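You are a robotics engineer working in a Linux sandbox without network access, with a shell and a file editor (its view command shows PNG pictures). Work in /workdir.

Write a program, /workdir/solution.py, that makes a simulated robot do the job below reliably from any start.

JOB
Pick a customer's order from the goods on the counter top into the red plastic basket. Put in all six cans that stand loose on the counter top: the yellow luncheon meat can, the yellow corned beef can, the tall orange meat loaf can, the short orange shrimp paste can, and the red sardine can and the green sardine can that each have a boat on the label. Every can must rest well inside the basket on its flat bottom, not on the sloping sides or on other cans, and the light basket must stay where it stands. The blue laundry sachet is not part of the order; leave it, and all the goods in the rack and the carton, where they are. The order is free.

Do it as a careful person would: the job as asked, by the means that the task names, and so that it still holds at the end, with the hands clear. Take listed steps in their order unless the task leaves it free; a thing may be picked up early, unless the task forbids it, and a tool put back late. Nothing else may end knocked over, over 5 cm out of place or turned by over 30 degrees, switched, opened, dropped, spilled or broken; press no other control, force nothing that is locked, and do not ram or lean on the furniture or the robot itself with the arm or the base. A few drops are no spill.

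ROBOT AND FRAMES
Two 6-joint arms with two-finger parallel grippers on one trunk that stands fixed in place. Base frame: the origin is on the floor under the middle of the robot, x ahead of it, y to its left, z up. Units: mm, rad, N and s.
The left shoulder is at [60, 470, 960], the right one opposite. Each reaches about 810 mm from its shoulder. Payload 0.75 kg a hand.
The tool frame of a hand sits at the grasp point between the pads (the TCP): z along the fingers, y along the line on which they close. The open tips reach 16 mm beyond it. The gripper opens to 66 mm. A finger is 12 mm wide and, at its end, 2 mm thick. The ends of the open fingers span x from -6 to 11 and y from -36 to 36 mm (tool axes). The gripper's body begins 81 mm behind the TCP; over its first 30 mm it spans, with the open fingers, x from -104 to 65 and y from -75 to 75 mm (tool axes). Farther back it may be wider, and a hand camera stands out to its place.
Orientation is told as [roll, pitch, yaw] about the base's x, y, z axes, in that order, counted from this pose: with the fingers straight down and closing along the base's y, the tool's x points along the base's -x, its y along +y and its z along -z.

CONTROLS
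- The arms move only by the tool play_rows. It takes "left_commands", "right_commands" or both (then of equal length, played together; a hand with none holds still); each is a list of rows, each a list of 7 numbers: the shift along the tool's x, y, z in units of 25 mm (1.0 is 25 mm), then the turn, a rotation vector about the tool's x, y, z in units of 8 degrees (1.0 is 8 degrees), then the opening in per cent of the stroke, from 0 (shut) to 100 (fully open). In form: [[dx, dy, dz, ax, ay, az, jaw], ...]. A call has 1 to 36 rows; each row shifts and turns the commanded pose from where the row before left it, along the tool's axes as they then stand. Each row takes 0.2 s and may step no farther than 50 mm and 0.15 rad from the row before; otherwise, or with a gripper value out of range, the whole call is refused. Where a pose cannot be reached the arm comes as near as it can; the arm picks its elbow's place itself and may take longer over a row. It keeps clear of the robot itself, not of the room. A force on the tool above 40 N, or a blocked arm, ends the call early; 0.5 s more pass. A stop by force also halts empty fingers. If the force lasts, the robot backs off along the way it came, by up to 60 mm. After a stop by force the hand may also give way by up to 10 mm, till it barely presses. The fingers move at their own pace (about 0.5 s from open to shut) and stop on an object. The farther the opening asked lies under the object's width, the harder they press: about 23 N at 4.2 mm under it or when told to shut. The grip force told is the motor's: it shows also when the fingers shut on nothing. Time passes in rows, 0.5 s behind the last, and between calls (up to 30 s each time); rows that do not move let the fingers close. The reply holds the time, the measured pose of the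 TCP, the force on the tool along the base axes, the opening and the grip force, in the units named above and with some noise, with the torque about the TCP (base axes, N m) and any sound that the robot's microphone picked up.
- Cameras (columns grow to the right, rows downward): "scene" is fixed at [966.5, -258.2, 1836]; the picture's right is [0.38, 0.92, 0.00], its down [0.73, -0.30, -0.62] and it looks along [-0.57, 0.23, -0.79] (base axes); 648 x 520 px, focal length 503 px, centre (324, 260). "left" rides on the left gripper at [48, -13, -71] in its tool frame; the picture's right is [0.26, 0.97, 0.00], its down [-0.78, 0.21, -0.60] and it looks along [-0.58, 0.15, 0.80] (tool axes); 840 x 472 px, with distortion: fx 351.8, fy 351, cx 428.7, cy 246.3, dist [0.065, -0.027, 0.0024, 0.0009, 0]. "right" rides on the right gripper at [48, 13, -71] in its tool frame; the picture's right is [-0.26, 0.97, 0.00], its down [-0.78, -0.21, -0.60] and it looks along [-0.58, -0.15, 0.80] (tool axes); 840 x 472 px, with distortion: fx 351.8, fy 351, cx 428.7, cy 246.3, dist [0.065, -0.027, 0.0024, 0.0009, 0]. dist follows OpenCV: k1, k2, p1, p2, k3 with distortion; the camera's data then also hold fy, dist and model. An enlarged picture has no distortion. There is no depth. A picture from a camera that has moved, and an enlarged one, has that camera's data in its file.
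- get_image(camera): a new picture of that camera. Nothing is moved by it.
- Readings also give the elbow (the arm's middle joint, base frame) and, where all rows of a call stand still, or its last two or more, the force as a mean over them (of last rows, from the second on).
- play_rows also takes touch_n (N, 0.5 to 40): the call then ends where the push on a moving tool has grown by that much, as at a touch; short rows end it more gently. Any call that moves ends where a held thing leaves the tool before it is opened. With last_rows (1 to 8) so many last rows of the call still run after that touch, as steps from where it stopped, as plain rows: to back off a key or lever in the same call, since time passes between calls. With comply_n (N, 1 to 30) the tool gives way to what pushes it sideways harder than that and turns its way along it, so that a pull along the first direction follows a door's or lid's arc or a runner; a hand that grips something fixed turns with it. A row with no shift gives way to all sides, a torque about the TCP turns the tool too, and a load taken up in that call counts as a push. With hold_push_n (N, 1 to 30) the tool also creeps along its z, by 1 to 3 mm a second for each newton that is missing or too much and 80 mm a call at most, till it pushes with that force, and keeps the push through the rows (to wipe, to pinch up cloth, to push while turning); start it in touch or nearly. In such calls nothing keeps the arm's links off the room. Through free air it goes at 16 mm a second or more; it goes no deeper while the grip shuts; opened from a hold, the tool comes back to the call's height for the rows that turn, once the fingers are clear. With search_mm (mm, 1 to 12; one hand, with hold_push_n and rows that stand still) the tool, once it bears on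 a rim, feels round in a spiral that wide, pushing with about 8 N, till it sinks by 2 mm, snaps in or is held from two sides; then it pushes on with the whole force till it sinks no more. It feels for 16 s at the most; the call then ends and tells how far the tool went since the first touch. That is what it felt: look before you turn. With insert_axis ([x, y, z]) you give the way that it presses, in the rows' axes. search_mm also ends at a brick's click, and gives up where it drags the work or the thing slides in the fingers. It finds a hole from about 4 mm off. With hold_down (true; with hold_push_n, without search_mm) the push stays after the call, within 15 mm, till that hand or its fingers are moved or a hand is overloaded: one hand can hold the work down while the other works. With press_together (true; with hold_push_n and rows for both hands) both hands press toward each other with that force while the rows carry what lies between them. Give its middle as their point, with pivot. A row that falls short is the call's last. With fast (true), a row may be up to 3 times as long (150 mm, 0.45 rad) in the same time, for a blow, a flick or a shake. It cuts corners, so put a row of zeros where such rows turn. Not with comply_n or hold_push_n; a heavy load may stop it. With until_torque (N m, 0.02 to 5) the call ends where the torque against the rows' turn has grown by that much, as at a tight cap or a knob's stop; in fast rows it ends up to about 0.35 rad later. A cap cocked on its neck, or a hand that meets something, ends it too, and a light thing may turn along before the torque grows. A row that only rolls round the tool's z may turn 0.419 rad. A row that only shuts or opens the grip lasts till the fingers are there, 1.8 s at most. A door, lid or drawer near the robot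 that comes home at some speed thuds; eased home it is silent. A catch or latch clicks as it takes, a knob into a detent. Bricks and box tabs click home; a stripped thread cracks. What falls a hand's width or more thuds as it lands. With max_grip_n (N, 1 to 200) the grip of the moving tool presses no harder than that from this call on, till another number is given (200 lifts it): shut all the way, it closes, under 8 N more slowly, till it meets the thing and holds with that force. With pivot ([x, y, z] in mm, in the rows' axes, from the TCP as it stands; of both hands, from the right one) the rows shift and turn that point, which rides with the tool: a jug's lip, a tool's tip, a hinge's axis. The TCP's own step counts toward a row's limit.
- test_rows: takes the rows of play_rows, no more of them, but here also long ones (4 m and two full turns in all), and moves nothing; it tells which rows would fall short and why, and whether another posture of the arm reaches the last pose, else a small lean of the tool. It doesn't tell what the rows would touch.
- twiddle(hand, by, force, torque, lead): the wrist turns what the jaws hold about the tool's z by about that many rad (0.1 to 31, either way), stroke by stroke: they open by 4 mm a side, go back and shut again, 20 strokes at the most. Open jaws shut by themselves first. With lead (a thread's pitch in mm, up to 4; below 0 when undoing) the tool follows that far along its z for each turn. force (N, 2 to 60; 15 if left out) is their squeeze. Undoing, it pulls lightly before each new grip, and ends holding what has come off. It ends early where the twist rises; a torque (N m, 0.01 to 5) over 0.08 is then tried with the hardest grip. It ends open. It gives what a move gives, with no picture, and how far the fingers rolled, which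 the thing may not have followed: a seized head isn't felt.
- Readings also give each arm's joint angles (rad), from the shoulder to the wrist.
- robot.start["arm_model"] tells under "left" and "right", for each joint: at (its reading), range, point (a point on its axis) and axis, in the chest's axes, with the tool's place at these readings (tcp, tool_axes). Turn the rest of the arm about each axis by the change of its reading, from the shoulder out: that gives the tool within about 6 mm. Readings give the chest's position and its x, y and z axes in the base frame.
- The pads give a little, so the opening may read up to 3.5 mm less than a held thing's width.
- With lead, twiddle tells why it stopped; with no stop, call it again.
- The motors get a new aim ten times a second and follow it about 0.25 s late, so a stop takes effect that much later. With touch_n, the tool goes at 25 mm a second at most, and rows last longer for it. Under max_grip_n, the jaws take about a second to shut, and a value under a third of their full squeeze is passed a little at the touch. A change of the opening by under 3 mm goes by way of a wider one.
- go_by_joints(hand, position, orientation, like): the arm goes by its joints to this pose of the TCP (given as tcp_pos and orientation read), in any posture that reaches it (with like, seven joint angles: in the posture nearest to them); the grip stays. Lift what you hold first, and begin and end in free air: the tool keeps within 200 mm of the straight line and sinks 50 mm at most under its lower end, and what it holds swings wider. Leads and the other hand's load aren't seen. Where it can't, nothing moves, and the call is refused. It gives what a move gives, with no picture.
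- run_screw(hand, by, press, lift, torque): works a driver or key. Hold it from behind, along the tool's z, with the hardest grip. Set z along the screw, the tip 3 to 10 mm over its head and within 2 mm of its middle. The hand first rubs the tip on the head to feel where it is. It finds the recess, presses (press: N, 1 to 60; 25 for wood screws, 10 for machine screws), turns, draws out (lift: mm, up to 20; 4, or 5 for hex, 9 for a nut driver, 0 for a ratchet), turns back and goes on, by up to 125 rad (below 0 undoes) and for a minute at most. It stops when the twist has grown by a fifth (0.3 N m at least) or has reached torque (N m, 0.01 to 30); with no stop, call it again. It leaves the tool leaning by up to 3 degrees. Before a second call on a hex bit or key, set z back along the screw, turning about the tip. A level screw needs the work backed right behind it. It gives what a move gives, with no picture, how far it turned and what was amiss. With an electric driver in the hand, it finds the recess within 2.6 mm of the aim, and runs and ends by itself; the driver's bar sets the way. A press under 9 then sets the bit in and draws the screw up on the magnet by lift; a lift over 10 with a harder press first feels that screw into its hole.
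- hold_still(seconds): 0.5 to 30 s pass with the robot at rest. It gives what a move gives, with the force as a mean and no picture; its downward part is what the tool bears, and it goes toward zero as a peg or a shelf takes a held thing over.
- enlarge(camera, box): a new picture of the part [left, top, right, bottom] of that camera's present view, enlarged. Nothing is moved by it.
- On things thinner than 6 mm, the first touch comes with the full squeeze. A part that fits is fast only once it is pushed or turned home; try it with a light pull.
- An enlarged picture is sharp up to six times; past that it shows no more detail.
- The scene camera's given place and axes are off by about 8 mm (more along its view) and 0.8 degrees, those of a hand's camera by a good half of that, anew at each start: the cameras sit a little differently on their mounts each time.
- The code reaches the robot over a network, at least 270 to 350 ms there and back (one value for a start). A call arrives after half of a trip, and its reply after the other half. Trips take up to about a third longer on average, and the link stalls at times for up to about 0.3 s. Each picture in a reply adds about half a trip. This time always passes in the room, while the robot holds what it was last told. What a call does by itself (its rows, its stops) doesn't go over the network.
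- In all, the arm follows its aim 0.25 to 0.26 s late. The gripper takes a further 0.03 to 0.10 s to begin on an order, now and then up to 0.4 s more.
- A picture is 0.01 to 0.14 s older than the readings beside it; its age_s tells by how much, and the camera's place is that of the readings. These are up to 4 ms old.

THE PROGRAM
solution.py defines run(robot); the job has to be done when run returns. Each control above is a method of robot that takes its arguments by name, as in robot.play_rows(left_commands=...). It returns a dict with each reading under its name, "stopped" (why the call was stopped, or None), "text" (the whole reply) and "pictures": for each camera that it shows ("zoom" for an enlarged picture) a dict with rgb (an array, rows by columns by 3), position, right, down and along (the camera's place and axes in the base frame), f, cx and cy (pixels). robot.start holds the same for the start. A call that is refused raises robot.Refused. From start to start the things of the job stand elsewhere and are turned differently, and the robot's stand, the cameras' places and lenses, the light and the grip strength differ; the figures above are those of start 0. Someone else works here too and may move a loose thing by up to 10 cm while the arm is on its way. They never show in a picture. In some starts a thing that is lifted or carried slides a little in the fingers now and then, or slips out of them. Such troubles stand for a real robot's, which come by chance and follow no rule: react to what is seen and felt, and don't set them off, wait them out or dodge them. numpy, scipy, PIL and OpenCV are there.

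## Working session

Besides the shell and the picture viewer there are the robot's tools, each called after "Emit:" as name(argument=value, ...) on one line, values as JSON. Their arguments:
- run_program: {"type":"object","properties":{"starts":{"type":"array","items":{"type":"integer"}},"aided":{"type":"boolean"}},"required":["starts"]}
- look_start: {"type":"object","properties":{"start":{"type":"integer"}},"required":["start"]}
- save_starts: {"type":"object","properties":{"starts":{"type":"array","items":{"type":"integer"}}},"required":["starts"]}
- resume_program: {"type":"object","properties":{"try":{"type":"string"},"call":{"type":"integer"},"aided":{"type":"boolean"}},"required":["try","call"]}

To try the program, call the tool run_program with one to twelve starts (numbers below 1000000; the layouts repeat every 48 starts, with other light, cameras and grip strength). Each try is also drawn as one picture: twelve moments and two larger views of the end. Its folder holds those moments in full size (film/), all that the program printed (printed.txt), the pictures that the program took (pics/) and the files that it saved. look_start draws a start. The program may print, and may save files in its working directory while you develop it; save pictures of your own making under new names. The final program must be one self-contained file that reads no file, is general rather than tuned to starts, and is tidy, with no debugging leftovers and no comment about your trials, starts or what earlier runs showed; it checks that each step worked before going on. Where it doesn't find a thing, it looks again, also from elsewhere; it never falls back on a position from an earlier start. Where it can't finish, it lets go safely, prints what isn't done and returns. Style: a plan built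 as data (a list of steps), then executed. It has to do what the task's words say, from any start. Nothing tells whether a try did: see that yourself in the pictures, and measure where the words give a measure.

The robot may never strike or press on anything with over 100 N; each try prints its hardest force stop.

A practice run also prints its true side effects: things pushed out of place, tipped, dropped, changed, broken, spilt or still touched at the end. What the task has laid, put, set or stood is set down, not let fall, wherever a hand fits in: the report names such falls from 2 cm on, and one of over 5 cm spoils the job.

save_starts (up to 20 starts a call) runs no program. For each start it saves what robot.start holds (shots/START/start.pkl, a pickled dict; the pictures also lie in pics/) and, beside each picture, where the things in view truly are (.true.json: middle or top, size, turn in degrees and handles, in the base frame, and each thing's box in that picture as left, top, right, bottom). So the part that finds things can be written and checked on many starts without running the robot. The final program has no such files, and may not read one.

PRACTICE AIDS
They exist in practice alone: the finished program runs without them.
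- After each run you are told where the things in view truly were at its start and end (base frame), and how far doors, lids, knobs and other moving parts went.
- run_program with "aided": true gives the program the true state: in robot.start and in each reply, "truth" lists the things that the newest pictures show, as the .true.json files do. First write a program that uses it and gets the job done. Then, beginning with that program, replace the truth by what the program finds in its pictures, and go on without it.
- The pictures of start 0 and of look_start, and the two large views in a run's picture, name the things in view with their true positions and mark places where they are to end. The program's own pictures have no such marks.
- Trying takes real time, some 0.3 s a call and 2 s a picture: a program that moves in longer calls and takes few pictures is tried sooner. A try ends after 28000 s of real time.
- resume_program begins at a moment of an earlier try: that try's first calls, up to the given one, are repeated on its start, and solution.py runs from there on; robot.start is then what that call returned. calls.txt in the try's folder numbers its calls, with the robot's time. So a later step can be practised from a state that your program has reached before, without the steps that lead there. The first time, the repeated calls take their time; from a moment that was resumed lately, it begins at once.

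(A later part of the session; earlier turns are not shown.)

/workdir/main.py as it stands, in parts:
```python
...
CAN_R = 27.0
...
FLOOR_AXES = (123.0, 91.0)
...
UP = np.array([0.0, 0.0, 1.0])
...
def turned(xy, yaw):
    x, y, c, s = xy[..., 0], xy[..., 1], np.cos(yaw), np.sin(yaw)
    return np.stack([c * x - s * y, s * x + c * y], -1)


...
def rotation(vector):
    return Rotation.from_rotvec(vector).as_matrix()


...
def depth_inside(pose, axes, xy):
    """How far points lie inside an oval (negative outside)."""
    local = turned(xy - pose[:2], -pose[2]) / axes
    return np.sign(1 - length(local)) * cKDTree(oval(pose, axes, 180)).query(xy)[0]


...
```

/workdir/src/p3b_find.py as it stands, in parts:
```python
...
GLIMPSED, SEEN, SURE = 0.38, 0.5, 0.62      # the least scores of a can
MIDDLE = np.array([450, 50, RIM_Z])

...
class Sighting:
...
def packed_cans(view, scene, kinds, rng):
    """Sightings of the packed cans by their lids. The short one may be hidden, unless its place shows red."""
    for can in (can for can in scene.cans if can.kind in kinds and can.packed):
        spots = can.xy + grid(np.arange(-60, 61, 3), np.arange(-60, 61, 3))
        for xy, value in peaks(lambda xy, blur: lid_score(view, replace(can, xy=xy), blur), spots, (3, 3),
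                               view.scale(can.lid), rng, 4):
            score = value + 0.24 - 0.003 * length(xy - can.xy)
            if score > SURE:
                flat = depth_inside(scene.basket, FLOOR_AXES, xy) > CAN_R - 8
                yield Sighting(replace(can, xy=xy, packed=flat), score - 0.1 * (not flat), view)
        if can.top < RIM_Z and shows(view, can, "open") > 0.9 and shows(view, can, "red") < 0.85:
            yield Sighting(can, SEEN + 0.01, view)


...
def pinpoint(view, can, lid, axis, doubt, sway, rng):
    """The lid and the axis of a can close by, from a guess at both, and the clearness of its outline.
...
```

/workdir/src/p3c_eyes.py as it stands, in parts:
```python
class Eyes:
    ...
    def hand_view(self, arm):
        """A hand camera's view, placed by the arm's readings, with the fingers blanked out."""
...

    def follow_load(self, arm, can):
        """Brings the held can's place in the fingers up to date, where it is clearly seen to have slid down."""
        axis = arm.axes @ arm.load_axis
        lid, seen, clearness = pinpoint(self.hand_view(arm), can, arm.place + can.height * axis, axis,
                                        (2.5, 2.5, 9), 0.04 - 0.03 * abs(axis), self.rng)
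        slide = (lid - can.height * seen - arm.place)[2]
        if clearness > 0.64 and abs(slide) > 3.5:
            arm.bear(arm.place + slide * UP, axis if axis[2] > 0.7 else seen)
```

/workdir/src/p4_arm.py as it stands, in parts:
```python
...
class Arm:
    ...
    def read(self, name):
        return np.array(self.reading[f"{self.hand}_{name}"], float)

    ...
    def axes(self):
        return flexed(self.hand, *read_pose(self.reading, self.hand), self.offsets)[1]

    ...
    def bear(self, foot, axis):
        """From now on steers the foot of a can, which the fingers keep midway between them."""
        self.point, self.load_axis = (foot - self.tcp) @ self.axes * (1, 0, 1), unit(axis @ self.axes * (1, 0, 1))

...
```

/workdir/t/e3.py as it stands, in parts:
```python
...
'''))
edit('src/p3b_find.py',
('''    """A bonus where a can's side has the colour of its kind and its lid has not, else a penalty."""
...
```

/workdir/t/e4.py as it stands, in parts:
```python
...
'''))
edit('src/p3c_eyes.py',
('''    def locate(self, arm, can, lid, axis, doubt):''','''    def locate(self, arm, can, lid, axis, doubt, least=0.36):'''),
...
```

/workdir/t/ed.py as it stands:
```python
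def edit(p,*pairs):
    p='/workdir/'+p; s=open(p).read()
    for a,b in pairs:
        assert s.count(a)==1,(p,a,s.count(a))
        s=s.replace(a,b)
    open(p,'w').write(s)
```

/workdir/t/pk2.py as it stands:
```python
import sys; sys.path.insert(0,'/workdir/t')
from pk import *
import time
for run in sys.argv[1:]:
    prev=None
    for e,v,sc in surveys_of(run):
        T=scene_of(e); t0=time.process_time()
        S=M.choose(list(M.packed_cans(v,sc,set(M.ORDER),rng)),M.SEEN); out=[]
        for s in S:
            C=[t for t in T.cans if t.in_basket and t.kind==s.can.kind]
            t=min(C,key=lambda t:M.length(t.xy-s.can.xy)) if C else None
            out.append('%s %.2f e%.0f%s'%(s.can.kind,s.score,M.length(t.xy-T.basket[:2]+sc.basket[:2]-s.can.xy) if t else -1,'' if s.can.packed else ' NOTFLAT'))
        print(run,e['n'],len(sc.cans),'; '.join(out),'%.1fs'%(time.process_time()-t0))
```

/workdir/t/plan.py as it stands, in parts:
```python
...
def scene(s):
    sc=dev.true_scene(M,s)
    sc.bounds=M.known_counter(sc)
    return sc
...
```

```bash
cd /workdir/t && cat > e1.py <<'E'
from ed import edit
s=open('/workdir/src/p3c_eyes.py').read()
a=s.index('    def follow_load')
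edit('src/p3c_eyes.py',(s[a:],'''    def follow_load(self, arm, can):
        """Brings the held can's pose in the fingers up to date, where it is clearly seen to have slid or turned."""
        view, axis = self.hand_view(arm), arm.axes @ arm.load_axis
        held = arm.place + can.height * axis
        lid, seen, clearness = pinpoint(view, can, held, axis, (2.5, 2.5, 9), 0.04 - 0.03 * abs(axis), self.rng)
        slide = (lid - can.height * seen - arm.place)[2]
        if clearness > CLEAR and abs(slide) > 3.5:
            arm.bear(arm.place + slide * UP, axis if axis[2] > 0.7 else seen)
        elif clearness < 0.5:
            turns = rotation(np.linspace(-0.5, 0.5, 5)[:, None] * arm.axes[:, 1])
            finds = [pinpoint(view, can, arm.tcp + turn @ (held - arm.tcp), turn @ axis, (5, 5, 18),
                              0.08 - 0.05 * abs(axis), self.rng) for turn in turns]
            lid, seen, clearness = max(finds, key=lambda found: found[2])
            if clearness > CLEAR:
                arm.bear(lid - can.height * seen, seen)


'''))
edit('src/p3b_find.py',('''MIDDLE = np.array''','''CLEAR = 0.64                                # the least clearness of an outline that leaves no doubt
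MIDDLE = np.array'''),
('''    """Sightings of the packed cans by their lids. The short one may be hidden, unless its place shows red."""
''','''    """Sightings of the packed cans by their lids.

    The short can has the last claim to a lid, and may be hidden unless its place shows red.
    """
'''),
('''                flat = depth_inside(scene.basket, FLOOR_AXES, xy) > CAN_R - 8
                yield Sighting(replace(can, xy=xy, packed=flat), score - 0.1 * (not flat), view)
''','''                flat = depth_inside(scene.basket, FLOOR_AXES, xy) > CAN_R - 8
                weight = 0.1 if can.kind == "short" else 1
                yield Sighting(replace(can, xy=xy, packed=flat), SURE + weight * (score - SURE), view)
'''))
E
python e1.py; cd ..; sh build.sh; tail -c 300 src/p3c_eyes.py | cat -A | tail -4; head -3 src/p4_arm.py; python t/pk2.py runs/025_start55 | head -12; cat solution.py; ls inject.on
```

```text
            if clearness > CLEAR:$
                arm.bear(lid - can.height * seen, seen)$
$
$
# ---------------------------------------------------------------- moving

def read_pose(reading, hand):
runs/025_start55 108 1 short 0.65 e4 0.2s
runs/025_start55 140 2 yellow 0.82 e3 0.4s
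runs/025_start55 160 2 yellow 0.82 e3 0.4s
runs/025_start55 178 2 yellow 0.82 e3 0.4s
runs/025_start55 196 2 yellow 0.82 e3 0.4s
runs/025_start55 236 2 yellow 0.82 e3 0.4s
runs/025_start55 260 2 yellow 0.82 e3 0.4s
runs/025_start55 305 3 yellow 0.99 e2; yellow 0.82 e3 0.6s
runs/025_start55 350 4 green 0.95 e4; yellow 0.94 e2; yellow 0.81 e3 0.6s
runs/025_start55 393 4 green 0.94 e-1; yellow 0.92 e1; yellow 0.80 e2 0.6s
runs/025_start55 436 3 green 0.95 e2; yellow 0.94 e0; short 0.64 e27 0.3s
runs/025_start55 485 2 yellow 0.94 e1; yellow 0.71 e78; short 0.64 e4 0.2s
import sys
sys.path.insert(0,'/workdir')
from aid import runls: cannot access 'inject.on': No such file or directory
```

Emit:
run_program(starts=[55,74,51,58,62,49,53], aided=true)

```text
start 55: the program ran to its end; ended at 552 s after 247 calls; force stops 0; side effects: none; picture: runs/026_start55/film.png
truly, at the start (base frame, mm): shrimp paste can middle [564.0, -255.0, 947.0], turned 117.0 degrees; plastic basket middle [503.0, -25.0, 963.0], turned -95.0 degrees; luncheon meat can middle [279.0, 253.0, 964.0], turned 128.0 degrees; boat-label sardine can middle [341.0, -335.0, 964.0], turned 178.0 degrees; boat-label sardine can middle [573.0, 189.0, 964.0], turned -139.0 degrees; corned beef can middle [381.0, 425.0, 964.0], turned -86.0 degrees; meat loaf can middle [462.0, -291.0, 964.0], turned 176.0 degrees; red basket handle middle [439.0, -20.0, 1010.0], turned to -0.0 degrees (shut 0.0, open 180.0); sardine carton front flap middle [544.0, 400.0, 983.0], turned to 248.0 degrees (shut 0.0, open 252.0); fish-label sardine can middle [598.0, 487.0, 968.0], turned -92.0 degrees; cloth drawer middle [398.0, -141.0, 848.0], slid to 0.0 (shut 0.0, open 280.0); sardine carton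 left flap middle [655.0, 570.0, 1017.0], turned to 186.0 degrees (shut 0.0, open 194.0); fish-label sardine can middle [655.0, 487.0, 968.0], turned -163.0 degrees; fish-label sardine can middle [655.0, 429.0, 968.0], turned 19.0 degrees; fish-label sardine can middle [655.0, 371.0, 968.0], turned 2.0 degrees; sardine carton middle [655.0, 400.0, 970.0], turned -90.0 degrees
truly, at the end (base frame, mm): shrimp paste can middle [531.0, 49.0, 950.0], turned 87.0 degrees; plastic basket middle [503.0, -25.0, 963.0], turned -95.0 degrees; luncheon meat can middle [554.0, -14.0, 967.0], turned 118.0 degrees; boat-label sardine can middle [470.0, -93.0, 967.0], turned -172.0 degrees; boat-label sardine can middle [466.0, 36.0, 967.0], turned -159.0 degrees; corned beef can middle [539.0, -82.0, 967.0], turned -126.0 degrees; meat loaf can middle [486.0, -30.0, 967.0], turned 145.0 degrees; cloth drawer middle [398.0, -141.0, 848.0], slid to 0.0 (shut 0.0, open 280.0); card drawer middle [398.0, 432.0, 848.0], slid to 0.0 (shut 0.0, open 280.0); red basket handle middle [439.0, -20.0, 1010.0], turned to -0.0 degrees (shut 0.0, open 180.0)
truly, parts that move: red basket handle turns from 0 (shut) to 180 (open) degrees: -0 at the start, -0 to -0 on the way, -0 at the end; sardine carton front flap turns from 0 (shut) to 252 (open) degrees: 248 at the start, 248 to 248 on the way, 248 at the end; cloth drawer slides from 0 (shut) to 280 (open) mm: 0 at the start, 0 to 0 on the way, 0 at the end; sardine carton left flap turns from 0 (shut) to 194 (open) degrees: 186 at the start, 186 to 186 on the way, 186 at the end; sardine carton right flap turns from 0 (shut) to 194 (open) degrees: 186 at the start, 186 to 186 on the way, 186 at the end; card drawer slides from 0 (shut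) to 280 (open) mm: 0 at the start, 0 to 0 on the way, 0 at the end

start 74: the program ran to its end; ended at 699 s after 320 calls; force stops 0; side effects: none; picture: runs/026_start74/film.png
truly, at the start (base frame, mm): shrimp paste can middle [598.0, -152.0, 947.0], turned -94.0 degrees; plastic basket middle [474.0, 114.0, 963.0], turned -14.0 degrees; luncheon meat can middle [413.0, 388.0, 964.0], turned -99.0 degrees; boat-label sardine can middle [386.0, -199.0, 964.0], turned -36.0 degrees; boat-label sardine can middle [493.0, 450.0, 964.0], turned -159.0 degrees; corned beef can middle [539.0, 580.0, 964.0], turned -105.0 degrees; meat loaf can middle [505.0, -143.0, 964.0], turned 32.0 degrees; red basket handle middle [459.0, 52.0, 1010.0], turned to -0.0 degrees (shut 0.0, open 180.0); sardine carton front flap middle [643.0, 400.0, 983.0], turned to 248.0 degrees (shut 0.0, open 252.0); card drawer middle [498.0, 432.0, 848.0], slid to 0.0 (shut 0.0, open 280.0)
truly, at the end (base frame, mm): shrimp paste can middle [425.0, 79.0, 950.0], turned 157.0 degrees; plastic basket middle [475.0, 113.0, 963.0], turned -14.0 degrees; luncheon meat can middle [395.0, 142.0, 967.0], turned -119.0 degrees; boat-label sardine can middle [485.0, 63.0, 967.0], turned -6.0 degrees; boat-label sardine can middle [456.0, 160.0, 967.0], turned -139.0 degrees; corned beef can middle [519.0, 140.0, 967.0], turned -135.0 degrees; meat loaf can middle [556.0, 84.0, 967.0], turned 75.0 degrees; red basket handle middle [460.0, 51.0, 1010.0], turned to -0.0 degrees (shut 0.0, open 180.0)
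truly, parts that move: red basket handle turns from 0 (shut) to 180 (open) degrees: -0 at the start, -0 to -0 on the way, -0 at the end; sardine carton front flap turns from 0 (shut) to 252 (open) degrees: 248 at the start, 248 to 248 on the way, 248 at the end; card drawer slides from 0 (shut) to 280 (open) mm: 0 at the start, 0 to 0 on the way, 0 at the end; sardine carton right flap turns from 0 (shut) to 194 (open) degrees: 186 at the start, 186 to 186 on the way, 186 at the end; cloth drawer slides from 0 (shut) to 280 (open) mm: 0 at the start, 0 to 0 on the way, 0 at the end; sardine carton left flap turns from 0 (shut) to 194 (open) degrees: 186 at the start, 186 to 186 on the way, 186 at the end
Trouble: the can slipped out of the fingers.

start 51: the program ran to its end; ended at 650 s after 280 calls; force stops 1, the hardest at 40 N; side effects: none; picture: runs/026_start51/film.png
truly, at the start (base frame, mm): shrimp paste can middle [603.0, -293.0, 947.0], turned -141.0 degrees; plastic basket middle [529.0, -63.0, 963.0], turned -15.0 degrees; luncheon meat can middle [355.0, 187.0, 964.0], turned -34.0 degrees; boat-label sardine can middle [422.0, -262.0, 964.0], turned -103.0 degrees; boat-label sardine can middle [635.0, 143.0, 964.0], turned 110.0 degrees; corned beef can middle [448.0, 369.0, 964.0], turned -52.0 degrees; meat loaf can middle [505.0, -368.0, 964.0], turned -103.0 degrees; sardine carton front flap middle [594.0, 350.0, 983.0], turned to 248.0 degrees (shut 0.0, open 252.0); card drawer middle [448.0, 382.0, 848.0], slid to 0.0 (shut 0.0, open 280.0); light switch rocker middle [-50.0, -934.0, 1243.0], turned to 7.0 degrees (shut -7.0, open 7.0); fish-label sardine can middle [648.0, 437.0, 968.0], turned -92.0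 degrees; sardine carton left flap middle [705.0, 520.0, 1017.0], turned to 186.0 degrees (shut 0.0, open 194.0)
truly, at the end (base frame, mm): shrimp paste can middle [584.0, -31.0, 950.0], turned -60.0 degrees; plastic basket middle [529.0, -63.0, 963.0], turned -15.0 degrees; luncheon meat can middle [609.0, -94.0, 967.0], turned -104.0 degrees; boat-label sardine can middle [540.0, -95.0, 967.0], turned -93.0 degrees; boat-label sardine can middle [527.0, -17.0, 967.0], turned 62.0 degrees; corned beef can middle [455.0, -24.0, 967.0], turned -92.0 degrees; meat loaf can middle [472.0, -89.0, 967.0], turned -72.0 degrees
truly, parts that move: sardine carton front flap turns from 0 (shut) to 252 (open) degrees: 248 at the start, 248 to 248 on the way, 248 at the end; card drawer slides from 0 (shut) to 280 (open) mm: 0 at the start, 0 to 0 on the way, 0 at the end; light switch rocker turns from -7 (shut) to 7 (open) degrees: 7 at the start, 7 to 7 on the way, 7 at the end; sardine carton left flap turns from 0 (shut) to 194 (open) degrees: 186 at the start, 186 to 186 on the way, 186 at the end; red basket handle turns from 0 (shut) to 180 (open) degrees: -0 at the start, -0 to -0 on the way, -0 at the end; sardine carton right flap turns from 0 (shut) to 194 (open) degrees: 186 at the start, 186 to 186 on the way, 186 at the end; cloth drawer slides from 0 (shut) to 280 (open) mm: 0 at the start, 0 to 0 on the way, 0 at the end

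start 58: the program ran to its end; ended at 472 s after 237 calls; force stops 0; side effects: none; picture: runs/026_start58/film.png
truly, at the start (base frame, mm): shrimp paste can middle [485.0, -142.0, 947.0], turned -71.0 degrees; plastic basket middle [445.0, 73.0, 963.0], turned 92.0 degrees; luncheon meat can middle [364.0, 273.0, 964.0], turned 96.0 degrees; boat-label sardine can middle [389.0, -186.0, 964.0], turned 100.0 degrees; boat-label sardine can middle [538.0, 309.0, 964.0], turned 113.0 degrees; corned beef can middle [580.0, 410.0, 964.0], turned -101.0 degrees; meat loaf can middle [549.0, -243.0, 964.0], turned -27.0 degrees; red basket handle middle [509.0, 76.0, 1010.0], turned to -0.0 degrees (shut 0.0, open 180.0)
truly, at the end (base frame, mm): shrimp paste can middle [471.0, 73.0, 950.0], turned -61.0 degrees; plastic basket middle [445.0, 73.0, 963.0], turned 92.0 degrees; luncheon meat can middle [399.0, 67.0, 967.0], turned 26.0 degrees; boat-label sardine can middle [481.0, 136.0, 967.0], turned 170.0 degrees; boat-label sardine can middle [412.0, 134.0, 967.0], turned 103.0 degrees; corned beef can middle [481.0, 5.0, 967.0], turned -132.0 degrees; meat loaf can middle [420.0, 5.0, 967.0], turned -8.0 degrees
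truly, parts that move: red basket handle turns from 0 (shut) to 180 (open) degrees: -0 at the start, -0 to -0 on the way, -0 at the end; cloth drawer slides from 0 (shut) to 280 (open) mm: 0 at the start, 0 to 0 on the way, 0 at the end; sardine carton right flap turns from 0 (shut) to 194 (open) degrees: 186 at the start, 186 to 186 on the way, 186 at the end; sardine carton front flap turns from 0 (shut) to 252 (open) degrees: 248 at the start, 248 to 248 on the way, 248 at the end; sardine carton back flap turns from 0 (shut) to 196 (open) degrees: 192 at the start, 192 to 192 on the way, 192 at the end; sardine carton left flap turns from 0 (shut) to 194 (open) degrees: 186 at the start, 186 to 186 on the way, 186 at the end; card drawer slides from 0 (shut) to 280 (open) mm: 0 at the start, 0 to 0 on the way, 0 at the end

start 62: the program ran to its end; ended at 439 s after 203 calls; force stops 0; side effects: none; picture: runs/026_start62/film.png
truly, at the start (base frame, mm): shrimp paste can middle [481.0, -84.0, 947.0], turned 3.0 degrees; plastic basket middle [386.0, 145.0, 963.0], turned 97.0 degrees; luncheon meat can middle [401.0, 369.0, 964.0], turned 75.0 degrees; boat-label sardine can middle [323.0, -87.0, 964.0], turned -90.0 degrees; boat-label sardine can middle [492.0, 419.0, 964.0], turned -106.0 degrees; corned beef can middle [437.0, 504.0, 964.0], turned 180.0 degrees; meat loaf can middle [388.0, -220.0, 964.0], turned 141.0 degrees; red basket handle middle [450.0, 153.0, 1010.0], turned to -0.0 degrees (shut 0.0, open 180.0); sardine carton front flap middle [593.0, 350.0, 983.0], turned to 248.0 degrees (shut 0.0, open 252.0); price card middle [630.0, -400.0, 920.0], turned -82.0 degrees; card drawer middle [448.0, 382.0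, 848.0], slid to 0.0 (shut 0.0, open 280.0); cloth drawer middle [448.0, -191.0, 848.0], slid to 0.0 (shut 0.0, open 280.0)
truly, at the end (base frame, mm): shrimp paste can middle [425.0, 159.0, 950.0], turned -56.0 degrees; plastic basket middle [386.0, 145.0, 963.0], turned 97.0 degrees; luncheon meat can middle [349.0, 136.0, 967.0], turned 4.0 degrees; boat-label sardine can middle [402.0, 221.0, 967.0], turned 31.0 degrees; boat-label sardine can middle [432.0, 95.0, 967.0], turned -179.0 degrees; corned beef can middle [343.0, 199.0, 967.0], turned 160.0 degrees; meat loaf can middle [366.0, 73.0, 967.0], turned 149.0 degrees; red basket handle middle [450.0, 153.0, 1010.0], turned to -0.0 degrees (shut 0.0, open 180.0)
truly, parts that move: red basket handle turns from 0 (shut) to 180 (open) degrees: -0 at the start, -0 to -0 on the way, -0 at the end; sardine carton front flap turns from 0 (shut) to 252 (open) degrees: 248 at the start, 248 to 248 on the way, 248 at the end; card drawer slides from 0 (shut) to 280 (open) mm: 0 at the start, 0 to 0 on the way, 0 at the end; cloth drawer slides from 0 (shut) to 280 (open) mm: 0 at the start, 0 to 0 on the way, 0 at the end; sardine carton right flap turns from 0 (shut) to 194 (open) degrees: 186 at the start, 186 to 186 on the way, 186 at the end; sardine carton left flap turns from 0 (shut) to 194 (open) degrees: 186 at the start, 186 to 186 on the way, 186 at the end

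start 49: the program ran to its end; ended at 528 s after 255 calls; force stops 0; side effects: none; picture: runs/026_start49/film.png
truly, at the start (base frame, mm): shrimp paste can middle [534.0, -102.0, 947.0], turned 40.0 degrees; plastic basket middle [495.0, 205.0, 963.0], turned 174.0 degrees; luncheon meat can middle [360.0, 474.0, 964.0], turned 86.0 degrees; boat-label sardine can middle [473.0, -15.0, 964.0], turned -170.0 degrees; boat-label sardine can middle [526.0, 460.0, 964.0], turned -115.0 degrees; corned beef can middle [554.0, 605.0, 964.0], turned 13.0 degrees; meat loaf can middle [380.0, -60.0, 964.0], turned -172.0 degrees; red basket handle middle [502.0, 269.0, 1010.0], turned to -0.0 degrees (shut 0.0, open 180.0); sardine carton front flap middle [643.0, 450.0, 983.0], turned to 248.0 degrees (shut 0.0, open 252.0); card drawer middle [498.0, 482.0, 848.0], slid to 0.0 (shut 0.0, open 280.0)
truly, at the end (base frame, mm): shrimp paste can middle [530.0, 158.0, 950.0], turned -49.0 degrees; plastic basket middle [496.0, 204.0, 963.0], turned 174.0 degrees; luncheon meat can middle [462.0, 251.0, 967.0], turned 1.0 degrees; boat-label sardine can middle [581.0, 201.0, 967.0], turned -120.0 degrees; boat-label sardine can middle [525.0, 240.0, 967.0], turned -125.0 degrees; corned beef can middle [412.0, 208.0, 967.0], turned 5.0 degrees; meat loaf can middle [465.0, 164.0, 967.0], turned -162.0 degrees; red basket handle middle [503.0, 268.0, 1010.0], turned to -0.0 degrees (shut 0.0, open 180.0)
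truly, parts that move: red basket handle turns from 0 (shut) to 180 (open) degrees: -0 at the start, -0 to -0 on the way, -0 at the end; sardine carton front flap turns from 0 (shut) to 252 (open) degrees: 248 at the start, 248 to 248 on the way, 248 at the end; card drawer slides from 0 (shut) to 280 (open) mm: 0 at the start, 0 to 0 on the way, 0 at the end; sardine carton right flap turns from 0 (shut) to 194 (open) degrees: 186 at the start, 186 to 186 on the way, 186 at the end; cloth drawer slides from 0 (shut) to 280 (open) mm: 0 at the start, 0 to 0 on the way, 0 at the end; sardine carton left flap turns from 0 (shut) to 194 (open) degrees: 186 at the start, 186 to 186 on the way, 186 at the end
Trouble: the can slipped out of the fingers.

start 53: the program ran to its end; ended at 841 s after 333 calls; force stops 4, the hardest at 40 N; side effects: boat-label sardine can was let fall 3 cm into its place; picture: runs/026_start53/film.png
truly, at the start (base frame, mm): shrimp paste can middle [612.0, -204.0, 947.0], turned -17.0 degrees; plastic basket middle [504.0, 20.0, 963.0], turned -177.0 degrees; luncheon meat can middle [482.0, 204.0, 964.0], turned 82.0 degrees; boat-label sardine can middle [408.0, -220.0, 964.0], turned -67.0 degrees; boat-label sardine can middle [588.0, 202.0, 964.0], turned 76.0 degrees; corned beef can middle [469.0, 410.0, 964.0], turned 165.0 degrees; meat loaf can middle [479.0, -324.0, 964.0], turned 160.0 degrees; red basket handle middle [501.0, 84.0, 1010.0], turned to -0.0 degrees (shut 0.0, open 180.0)
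truly, at the end (base frame, mm): shrimp paste can middle [581.0, 66.0, 950.0], turned 15.0 degrees; plastic basket middle [502.0, 28.0, 963.0], turned -179.0 degrees; luncheon meat can middle [593.0, 13.0, 967.0], turned 78.0 degrees; boat-label sardine can middle [515.0, -9.0, 967.0], turned -78.0 degrees; boat-label sardine can middle [506.0, 72.0, 950.0], turned 90.0 degrees; corned beef can middle [455.0, -17.0, 967.0], turned 103.0 degrees; meat loaf can middle [430.0, 61.0, 967.0], turned -151.0 degrees
truly, parts that move: red basket handle turns from 0 (shut) to 180 (open) degrees: -0 at the start, -0 to -0 on the way, -0 at the end; sardine carton right flap turns from 0 (shut) to 194 (open) degrees: 186 at the start, 186 to 186 on the way, 186 at the end; sardine carton front flap turns from 0 (shut) to 252 (open) degrees: 248 at the start, 248 to 248 on the way, 248 at the end; cloth drawer slides from 0 (shut) to 280 (open) mm: 0 at the start, 0 to 0 on the way, 0 at the end; card drawer slides from 0 (shut) to 280 (open) mm: 0 at the start, 0 to 0 on the way, 0 at the end; sardine carton left flap turns from 0 (shut) to 194 (open) degrees: 186 at the start, 186 to 186 on the way, 186 at the end
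Trouble: the red can landed on something.
Not done: the yellow can was not found.
Not done: the red can was not found.
```

```bash
cd /workdir && cut -c1-300 runs/026_start53/notes.txt | grep -v "^PLAN" | head -120
```

```text
  look_at 11 [517.3  13.6] left
  look_at 15 [517.3  13.6] right
FIX 20 basket [510.   23.7] 183 (array([504.,  20.]), -177.0) carton [767.9 411. ] [755. 400.] sachet [780.  -50.6] shift [ -7.3  10.2 -17.3] drift {'left': array([-1.7,  3.3,  0. ]), 'right': array([ 1.7, -3.3,  0. ])} twist [array([ 2.7, -0.7,  1.6]), array([-0.6, -2. ,  0.8])]
SURVEY 25 t40 cpu23 yellow[476, 416] e9; short[617, -202] e5; red[594, 206] e7; orange[484, -322] e5; yellow[488, 208] e7; green[412, -217] e5 | scores [0.77, 0.77, 0.76, 0.71, 0.67, 0.65]
MOVE 25 t40 right short[617, -202] [10. 53.  0.] -> short[552, 66]P [40. 53.  0.] depth 14.0 0.0  
   loc 27 d11 clear 0.68 moved [2.7 0.9 0.1] lid-tcp [ 108.9   -1.2 -130.9] err [ 0.4  1.2 -0. ] ('seen-true', array([9.4, 0.3, 0.1]))
   loc 32 d7 clear 0.74 moved [-4.   2.7  3.2] lid-tcp [ 10.    1.8 -25.4] err [-1.3  0.3 -1. ] ('seen-true', array([5.6, 2.8, 3.3]))
   loc 34 d4 clear 0.61 moved [2.  1.  1.2] lid-tcp [ 1.9  0.7 14.6] err [-1.3  0.2 -0.4] ('seen-true', array([7.6, 3.6, 4.5]))
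   shut 35 w 52.1 F [-4.1 -1.1  3.5]
   load 37 clear 0.64 foot moved [ 0.  -0.2 -0.6] axis [0.4 0.5 0. ]  err [-0.6 -0.1  3.9] w 52.1 ('true-read', array([-9.2, -1.9, -4.8]), 'tilt', 1)
   load 39 clear 0.58 foot moved [ 0.4 -0.5 -0.6] axis [-0.1  0.3  0. ]  err [ 0.7 -1.9  1.6] w 52.1 ('true-read', array([-9.1, -4.6, -5.3]), 'tilt', 5)
   STOP 43 stopped in row 6 (right hand): the force on the tool passed its limit at 40 N (the readings are from after the stop); the commanded pose is now the measured one []
   load 45 clear 0.65 foot moved [-2.1 -1.6 -1.3] axis [ 1.5  1.  -0.1]  err [-0.7 -1.  -8.9] w 52.1 ('true-read', array([-7.3, -3.2, -6.1]), 'tilt', 3)
   open 46 place [553.   66.7 927.9] err [0.9 1.1 5.9] F [12.7 16.8 11.1]
SURVEY 57 t136 cpu69 yellow[476, 416] e9; red[594, 206] e7; orange[484, -323] e5; yellow[488, 208] e7; green[412, -217] e5; short[551, 69]P e8 | scores [0.87, 0.86, 0.81, 0.76, 0.75, 0.65]
MOVE 57 t136 left yellow[488, 208] [-20.  53.   0.] -> yellow[597, 21]P [-20.  53.   0.] depth 14.0 0.0  
   loc 59 d11 clear 0.56 moved [ 2.6 -2.  -0.1] lid-tcp [ 89.2   2.2 -98.3] err [-2.2 -1.7  0.7] ('seen-true', array([ 6.1,  5.3, -0.4]))
   loc 64 d7 clear 0.71 moved [-1.   1.9  0.9] lid-tcp [ 11.7   3.7 -27.9] err [-0.6 -1.2  0.4] ('seen-true', array([6.5, 7.8, 0.5]))
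   loc 66 d4 clear 0.69 moved [-0.9 -0.4  0.3] lid-tcp [ 12.6  -0.7 -30.3] err [-1.  -1.3  2.1] ('seen-true', array([5.4, 7.4, 0.9]))
   loc 68 d4 clear 0.74 moved [-0.5  0.1  0.2] lid-tcp [-0.9 -0.2 15.4] err [-0.7 -1.3  0.9] ('seen-true', array([3.9, 7.3, 1.1]))
   shut 69 w 52.3 F [-1.6  0.8  3.4]
   load 71 clear 0.72 foot moved [ 0.5 -0.5 -0.1] axis [ 0.1  0.1 -0. ]  err [-0.6  0.4  2.5] w 52.3 ('true-read', array([-4.5, -7.6, -1.3]), 'tilt', 0)
   load 73 clear 0.73 foot moved [ 0.7 -0.6 -0. ] axis [0.1 0.2 0. ]  err [-2.7  0.3 -2.8] w 52.3 ('true-read', array([-9.6, -8.4, -2.2]), 'tilt', 4)
   STOP 77 stopped in row 3 (left hand): the force on the tool passed its limit at 40 N (the readings are from after the stop); the commanded pose is now the measured one []
   STOP 79 stopped in row 3 (left hand): the force on the tool passed its limit at 40 N (the readings are from after the stop); the commanded pose is now the measured one []
   STOP 81 stopped in row 4 (left hand): the force on the tool passed its limit at 40 N (the readings are from after the stop); the commanded pose is now the measured one []
   load 84 clear 0.82 foot moved [ 0.6 -0.4 -0.2] axis [ 0.1  0.1 -0. ]  err [-1.   0.1 -6.7] w 52.3 ('true-read', array([-6.2, -9.7, -2.5]), 'tilt', 0)
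   open 85 place [599.   24.6 924.9] err [2.7 0.6 2.9] F [ 12.  -12.7   9.9]
  look_at 96 [469.6 456.8] None
  look_at 100 [510.   23.7] None
  look_at 104 [380.  50.] None
  look_at 108 [666.9 -14.3] None
  look_at 112 [380. 300.] None
SURVEY 116 t272 cpu111 red[594, 206] e7; yellow[597, 20]P e8; orange[484, -323] e5; green[412, -217] e5; yellow[554, 43]P e47; short[472, 413] e357 | scores [0.9, 0.86, 0.8, 0.75, 0.67, 0.53]
MOVE 116 t272 left short[472, 413] [-10.  28.   0.] -> short[465, -18]P [-70.  28.   0.] depth 14.0 0.0  
   loc 118 d11 clear 0.54 moved [ 2.3  0.9 -2. ] lid-tcp [ 110.8    2.2 -133.7] err [-1.8 -0.8  0.7] ('seen-true', array([-71. , 353.2,  -5. ]))
   loc 123 d7 clear 0.57 moved [-1.7  2.6  1. ] lid-tcp [  4.4   2.5 -29.7] err [-0.8 -0.5  1.2] ('seen-true', array([-73.1, 355.8,  -4. ]))
   loc 125 d4 clear 0.50 moved [-0.4 -0.1 -0.4] lid-tcp [-1.   0.7 13.7] err [-0.4 -1.3  1.1] ('seen-true', array([-73.5, 355.8,  -4.4]))
   shut 126 w 53.0 F [0.8 0.1 6. ]
   load 128 clear 0.56 foot moved [1.2 0.  0.6] axis [-1.6 -0.  -0. ]  err [-0.7  0.1  0.7] w 53.0 ('true-read', array([  73.4, -356.5, -115.4]), 'tilt', 0)
   load 130 clear 0.35 foot moved [ 3.8  2.7 25.4] axis [-6.7 -0.4  0.4]  err [ 1.1  3.5 -0.9] w 53.0 ('true-read', array([  78.3,   73.7, -113.3]), 'tilt', 0)
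   load 135 clear 0.53 foot moved [ 0.4 -0.8  0.6] axis [-0.7  1.2 -0. ]  err [ 1.4  2.  -2.2] w 53.0 ('true-read', array([ 79.4,  76.5, -13.7]), 'tilt', 0)
   open 136 place [466.9 -15.4 922.2] err [1.6 0.8 3. ] F [ 20.8 -22.5   7.4]
SURVEY 146 t352 cpu153 red[594, 206] e7; yellow[597, 20]P e8; yellow[554, 43]P e47; orange[484, -323] e5; green[412, -217] e5; short[457, 5]P e106 | scores [0.89, 0.87, 0.84, 0.79, 0.75, 0.64]
MOVE 146 t352 right green[412, -217] [40. 35.  0.] -> green[519, -9]P [30. 35.  0.] depth 14.0 0.0  
   loc 148 d11 clear 0.71 moved [ 3.8  2.6 -0.8] lid-tcp [ 91.5  -1.3 -99.1] err [-2.3 -0.1  0.9] ('seen-true', array([10.4,  2.4, -1. ]))
   loc 153 d7 clear 0.69 moved [-2.6 -1.2  3.7] lid-tcp [  5.7   1.3 -26.7] err [-0.5 -1.1  1.1] ('seen-true', array([8.1, 1.2, 2.7]))
   loc 155 d4 clear 0.72 moved [-0.8 -0.2 -0.2] lid-tcp [-0.8  1.9 13.9] err [ 0.2 -2.3  1. ] ('seen-true', array([7.4, 1. , 2.5]))
   shut 156 w 52.7 F [ 1.5 -0.6  7.4]
   load 158 clear 0.76 foot moved [ 0.2 -0.8 -0.3] axis [-0.2  0.5  0. ]  err [-0.   0.7 -0.2] w 52.7 ('true-read', array([-8.3, -1.9, -2.4]), 'tilt', 1)
   load 160 clear 0.78 foot moved [ 0.  -0.9 -0.3] axis [-0.   0.6  0. ]  err [-2.4 -3.  -5.6] w 52.7 ('true-read', array([-10.9,  -3.9,  -4. ]), 'tilt', 5)
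   load 165 clear 0.32 foot moved [  5.6   2.  -10.7] axis [-2.3 -0.6  1.2]  err [-3.3 -0.  -2.4] w 52.7 ('true-read', array([-6.2, -1.3, -2.1]), 'tilt', 2)
   open 166 place [523.1  -9.1 925.8] err [-0.4  3.   6.4] F [10.  12.8 13.5]
SURVEY 177 t429 cpu190 green[521, -7]P e7; red[594, 206] e7; yellow[597, 20]P e8; yellow[554, 43]P e47; orange[483, -322] e5; short[457, 5]P e106 | scores [0.95, 0.89, 0.87, 0.84, 0.8, 0.64]
MOVE 177 t429 left red[594, 206] [-30.  28.   0.] -> red[507, 81]P [-80.  28.   0.] depth 14.0 0.0  
   loc 179 d11 clear 0.72 moved [ 1.8  0.  -1.1] lid-tcp [ 86.7   2.9 -96.8] err [-1.1 -1.8 -1.8] ('seen-true', array([ 8.6,  6.6, -1.3]))
   loc 184 d7 clear 0.76 moved [-1.8  2.7  3.2] lid-tcp [  4.8   1.6 -30.6] err [-1.3 -0.9 -1.6] ('seen-true', array([6.7, 9.6, 1.9]))
   loc 186 d4 clear 0.73 moved [-0.3 -0.1 -0.2] lid-tcp [-0.3 -0.3 13.8] err [-1.3 -0.8 -1.6] ('seen-true', array([6.7, 9.7, 1.7]))
   shut 187 w 52.7 F [-5.1  0.5  4. ]
   load 189 clear 0.85 foot moved [0.1 0.1 0. ] axis [-0.1  0.1 -0. ]  err [-0.5  0.8 -2.1] w 52.7 ('true-read', array([-8.7, -8.6, -1.1]), 'tilt', 2)
   load 191 clear 0.86 foot moved [ 0.1  0.  -0.1] axis [-0.  0. -0.]  err [ 2.8  2.8 -0.5] w 52.7 ('true-read', array([-9.9, -3.3, -2.8]), 'tilt', 7)
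!! 196 Trouble: the red can landed on something.
   load 200 clear 0.81 foot moved [-0.9  0.8  0.1] axis [ 0.7 -0.5  0. ]  err [-1.6 -1.9 -1. ] w 52.6 ('true-read', array([ -77.6, -222.6, -112.7]), 'tilt', 0)
   load 202 clear 0.79 foot moved [-1.   0.8 -0.1] axis [ 0.9 -0.5 -0. ]  err [-0.5 -0.7  0.2] w 52.6 ('true-read', array([ -80.3, -225.7,  -15.9]), 'tilt', 0)
   open 203 place [597.4 212.7 922.3] err [1.6 0.5 6.6] F [16.9 -6.6  3.5]
SURVEY 214 t500 cpu208 green[521, -8]P e222; red[596, 208] e235; yellow[597, 20]P e8; yellow[554, 43]P e46; orange[483, -322] e5; short[457, 5]P e106 | scores [0.95, 0.89, 0.87, 0.84, 0.81, 0.64]
MOVE 214 t500 right orange[483, -322] [20. 35.  0.] -> orange[444, 60]P [70. 35.  0.] depth 14.0 0.0  
   loc 216 d11 clear 0.72 moved [ 3.5  1.6 -0.2] lid-tcp [ 90.4  -0.5 -97.8] err [-1.9  0.3  0.2] ('seen-true', array([ 9.8, -0.2, -0.4]))
   loc 221 d7 clear 0.73 moved [-2.8 -0.5  3.2] lid-tcp [  6.5   0.5 -26.7] err [-1.4 -0.3  1. ] ('seen-true', array([ 7.3, -0.7,  2.7]))
   loc 223 d4 clear 0.74 moved [-0.5  0.4 -0.4] lid-tcp [-0.9  1.3 14.6] err [-0.8 -0.8 -0. ] ('seen-true', array([ 7. , -0.1,  2.3]))
   shut 224 w 52.6 F [0.1 0.8 6.5]
   load 226 clear 0.85 foot moved [ 0.7  0.1 -0.1] axis [-0.5  0.  -0. ]  err [-0.1 -0.4  1.3] w 52.6 ('true-read', array([-8.2,  0.2, -2.7]), 'tilt', 1)
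   load 228 clear 0.67 foot moved [ 0.2  0.3 -0.2] axis [ 0.2 -0.3 -0. ]  err [ 1.5 -2.8  0.4] w 52.6 ('true-read', array([-8.6, -7. , -2.7]), 'tilt', 8)
   load 233 clear 0.74 foot moved [ 0.  -0.8  0.1] axis [ 0.   0.7 -0. ]  err [ 1.1 -1.8 -1.7] w 52.6 ('true-read', array([-6.3, -1.6, -1.6]), 'tilt', 1)
   open 234 place [446.5  56.9 924.9] err [ 2.5 -1.7  6.2] F [22.6 25.   6.7]
SURVEY 245 t565 cpu232 green[519, -7]P e222; red[596, 208] e235; orange[442, 61]P e7; yellow[595, 20]P e7; yellow[553, 43]P e47; short[455, 4]P e108 | scores [0.91, 0.89, 0.85, 0.85, 0.83, 0.64]
MOVE 245 t565 left red[596, 208] [-30.  28.   0.] -> red[504, 69]P [ 0. 28.  0.] depth 14.0 0.0  
   loc 247 d11 clear 0.72 moved [ 1.   0.  -0.4] lid-tcp [ 85.9   2.8 -97.1] err [-1.1 -2.1 -0.8] ('seen-true', array([ 83.5, 222.7,  -3.6]))
   loc 252 d7 clear 0.74 moved [-1.   2.7  2.5] lid-tcp [  5.5   1.8 -28.8] err [-0.4 -0.1 -1.2] ('seen-true', array([ 82.2, 225.7,  -1.1]))
   loc 254 d4 clear 0.77 moved [-0.4  0.2 -0.1] lid-tcp [-0.6  0.8 13.5] err [-0.8 -0.9 -0.8] ('seen-true', array([ 82. , 225.8,  -1.3]))
   shut 255 w 52.9 F [ 3.6 -2.6  8. ]
   load 257 clear 0.83 foot moved [ 0.5 -0.1 -0.3] axis [-0.2  0.  -0. ]  err [-0.7 -0.3  8.8] w 52.8 ('true-read', array([ -82.7, -225.1, -125.3]), 'tilt', 0)
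   load 259 clear 0.87 foot moved [-0.   0.1 -0.3] axis [0.  0.1 0. ]  err [-2.   0.6 -4.7] w 52.9 ('true-read', array([  10.7,  -85.3, -109.6]), 'tilt', 0)
   load 265 clear 0.34 foot moved [-2.2 -8.9  4.4] axis [ 0.8  3.1 -0.6]  err [-0.7 -3.7 21. ] w 52.6 ('true-read', array([  8.8, -81.9, -28.2]), 'tilt', 0)
   open 266 place [503.4  70.7 925. ] err [-2.6 -5.7 13. ] F [ 17.5 -23.3   9. ]
   basket moved 277 5 [-1.9  7.3 -0. ] 180.16367185950318
  look_at 277 [508.1  31. ] None
  look_at 281 [358.6  90.1] None
  look_at 285 [380.  50.] None
  look_at 289 [380. 300.] None
  look_at 293 [649.  -27.2] None
  look_at 297 [ 380. -200.] None
  look_at 301 [380. 550.] None
  look_at 305 [ 380. -450.] None
  look_at 309 [600.  50.] None
  look_at 313 [651.1  39.3] None
  look_at 317 [600. 300.] None
  look_at 321 [ 600. -200.] None
  look_at 325 [600. 550.] None
  look_at 329 [ 600. -450.] None
SURVEY 333 t841 cpu341 green[520, -5]P e79 TILT90; orange[435, 67]P e8; yellow[598, 17]P e6; short[455, 10]P e138 | scores [0.86, 0.84, 0.82, 0.64]
END t841 calls 333 cpu 341 [('short', -1.0, 0, 923.0), ('yellow', 1.7, 0, 923.0), ('green', 20.0, 90, 912.0), ('red', 26.1, 0, 923.0), ('yellow', 10.3, 0, 923.0), ('orange', 6.3, 0, 923.0)]
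!! 333 Not done: the yellow can was not found.
!! 333 Not done: the red can was not found.
```

```bash
cd /workdir && python t/place.py runs/026*; grep -h "^END" runs/026*/notes.txt | cut -c1-260
```

```text
n 42 radial/tangential error mean [-0.3  0.1] sd [2.2 1.8] max 10.1
read miss mean [0.5 0.2] sd [2.2 4.6]
planned wall [ 6.4  8.   8.4  9.8 10.1 10.2 10.2 10.5 10.8 11.2 11.7 12. ] 
got [ 7.7  7.8  8.2  8.9  8.9  8.9  9.2  9.3  9.9 10.1 10.6 10.7]
[[ 0.2 -0.3  0.3  0.5]
 [ 0.2 -0.6  0.4  0.3]] [2.1 1.7]
END t525 calls 255 cpu 204 [('short', 15.4, 0, 923.0), ('yellow', 14.5, 0, 923.0), ('green', 10.6, 0, 923.0), ('red', 22.4, 0, 923.0), ('yellow', 11.7, 0, 923.0), ('orange', 18.0, 0, 923.0)]
END t647 calls 280 cpu 274 [('short', 10.5, 0, 923.0), ('yellow', 9.3, 0, 923.0), ('green', 34.2, 0, 923.0), ('red', 19.3, 0, 923.0), ('yellow', 8.9, 0, 923.0), ('orange', 13.9, 0, 923.0)]
END t841 calls 333 cpu 341 [('short', -1.0, 0, 923.0), ('yellow', 1.7, 0, 923.0), ('green', 20.0, 90, 912.0), ('red', 26.1, 0, 923.0), ('yellow', 10.3, 0, 923.0), ('orange', 6.3, 0, 923.0)]
END t550 calls 247 cpu 228 [('short', 11.7, 0, 923.0), ('yellow', 13.2, 0, 923.0), ('green', 12.2, 0, 923.0), ('red', 7.7, 0, 923.0), ('yellow', 10.7, 0, 923.0), ('orange', 47.3, 0, 923.0)]
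END t470 calls 237 cpu 182 [('short', 38.0, 0, 923.0), ('yellow', 17.8, 0, 923.0), ('green', 8.9, 0, 923.0), ('red', 14.7, 0, 923.0), ('yellow', 8.2, 0, 923.0), ('orange', 14.3, 0, 923.0)]
END t436 calls 203 cpu 165 [('short', 23.2, 0, 923.0), ('yellow', 26.1, 0, 923.0), ('green', 11.4, 0, 923.0), ('red', 11.1, 0, 923.0), ('yellow', 12.2, 0, 923.0), ('orange', 12.1, 0, 923.0)]
END t696 calls 320 cpu 276 [('short', 12.2, 0, 923.0), ('yellow', 10.1, 0, 923.0), ('green', 15.9, 0, 923.0), ('red', 19.2, 0, 923.0), ('yellow', 21.3, 0, 923.0), ('orange', 9.2, 0, 923.0)]
```

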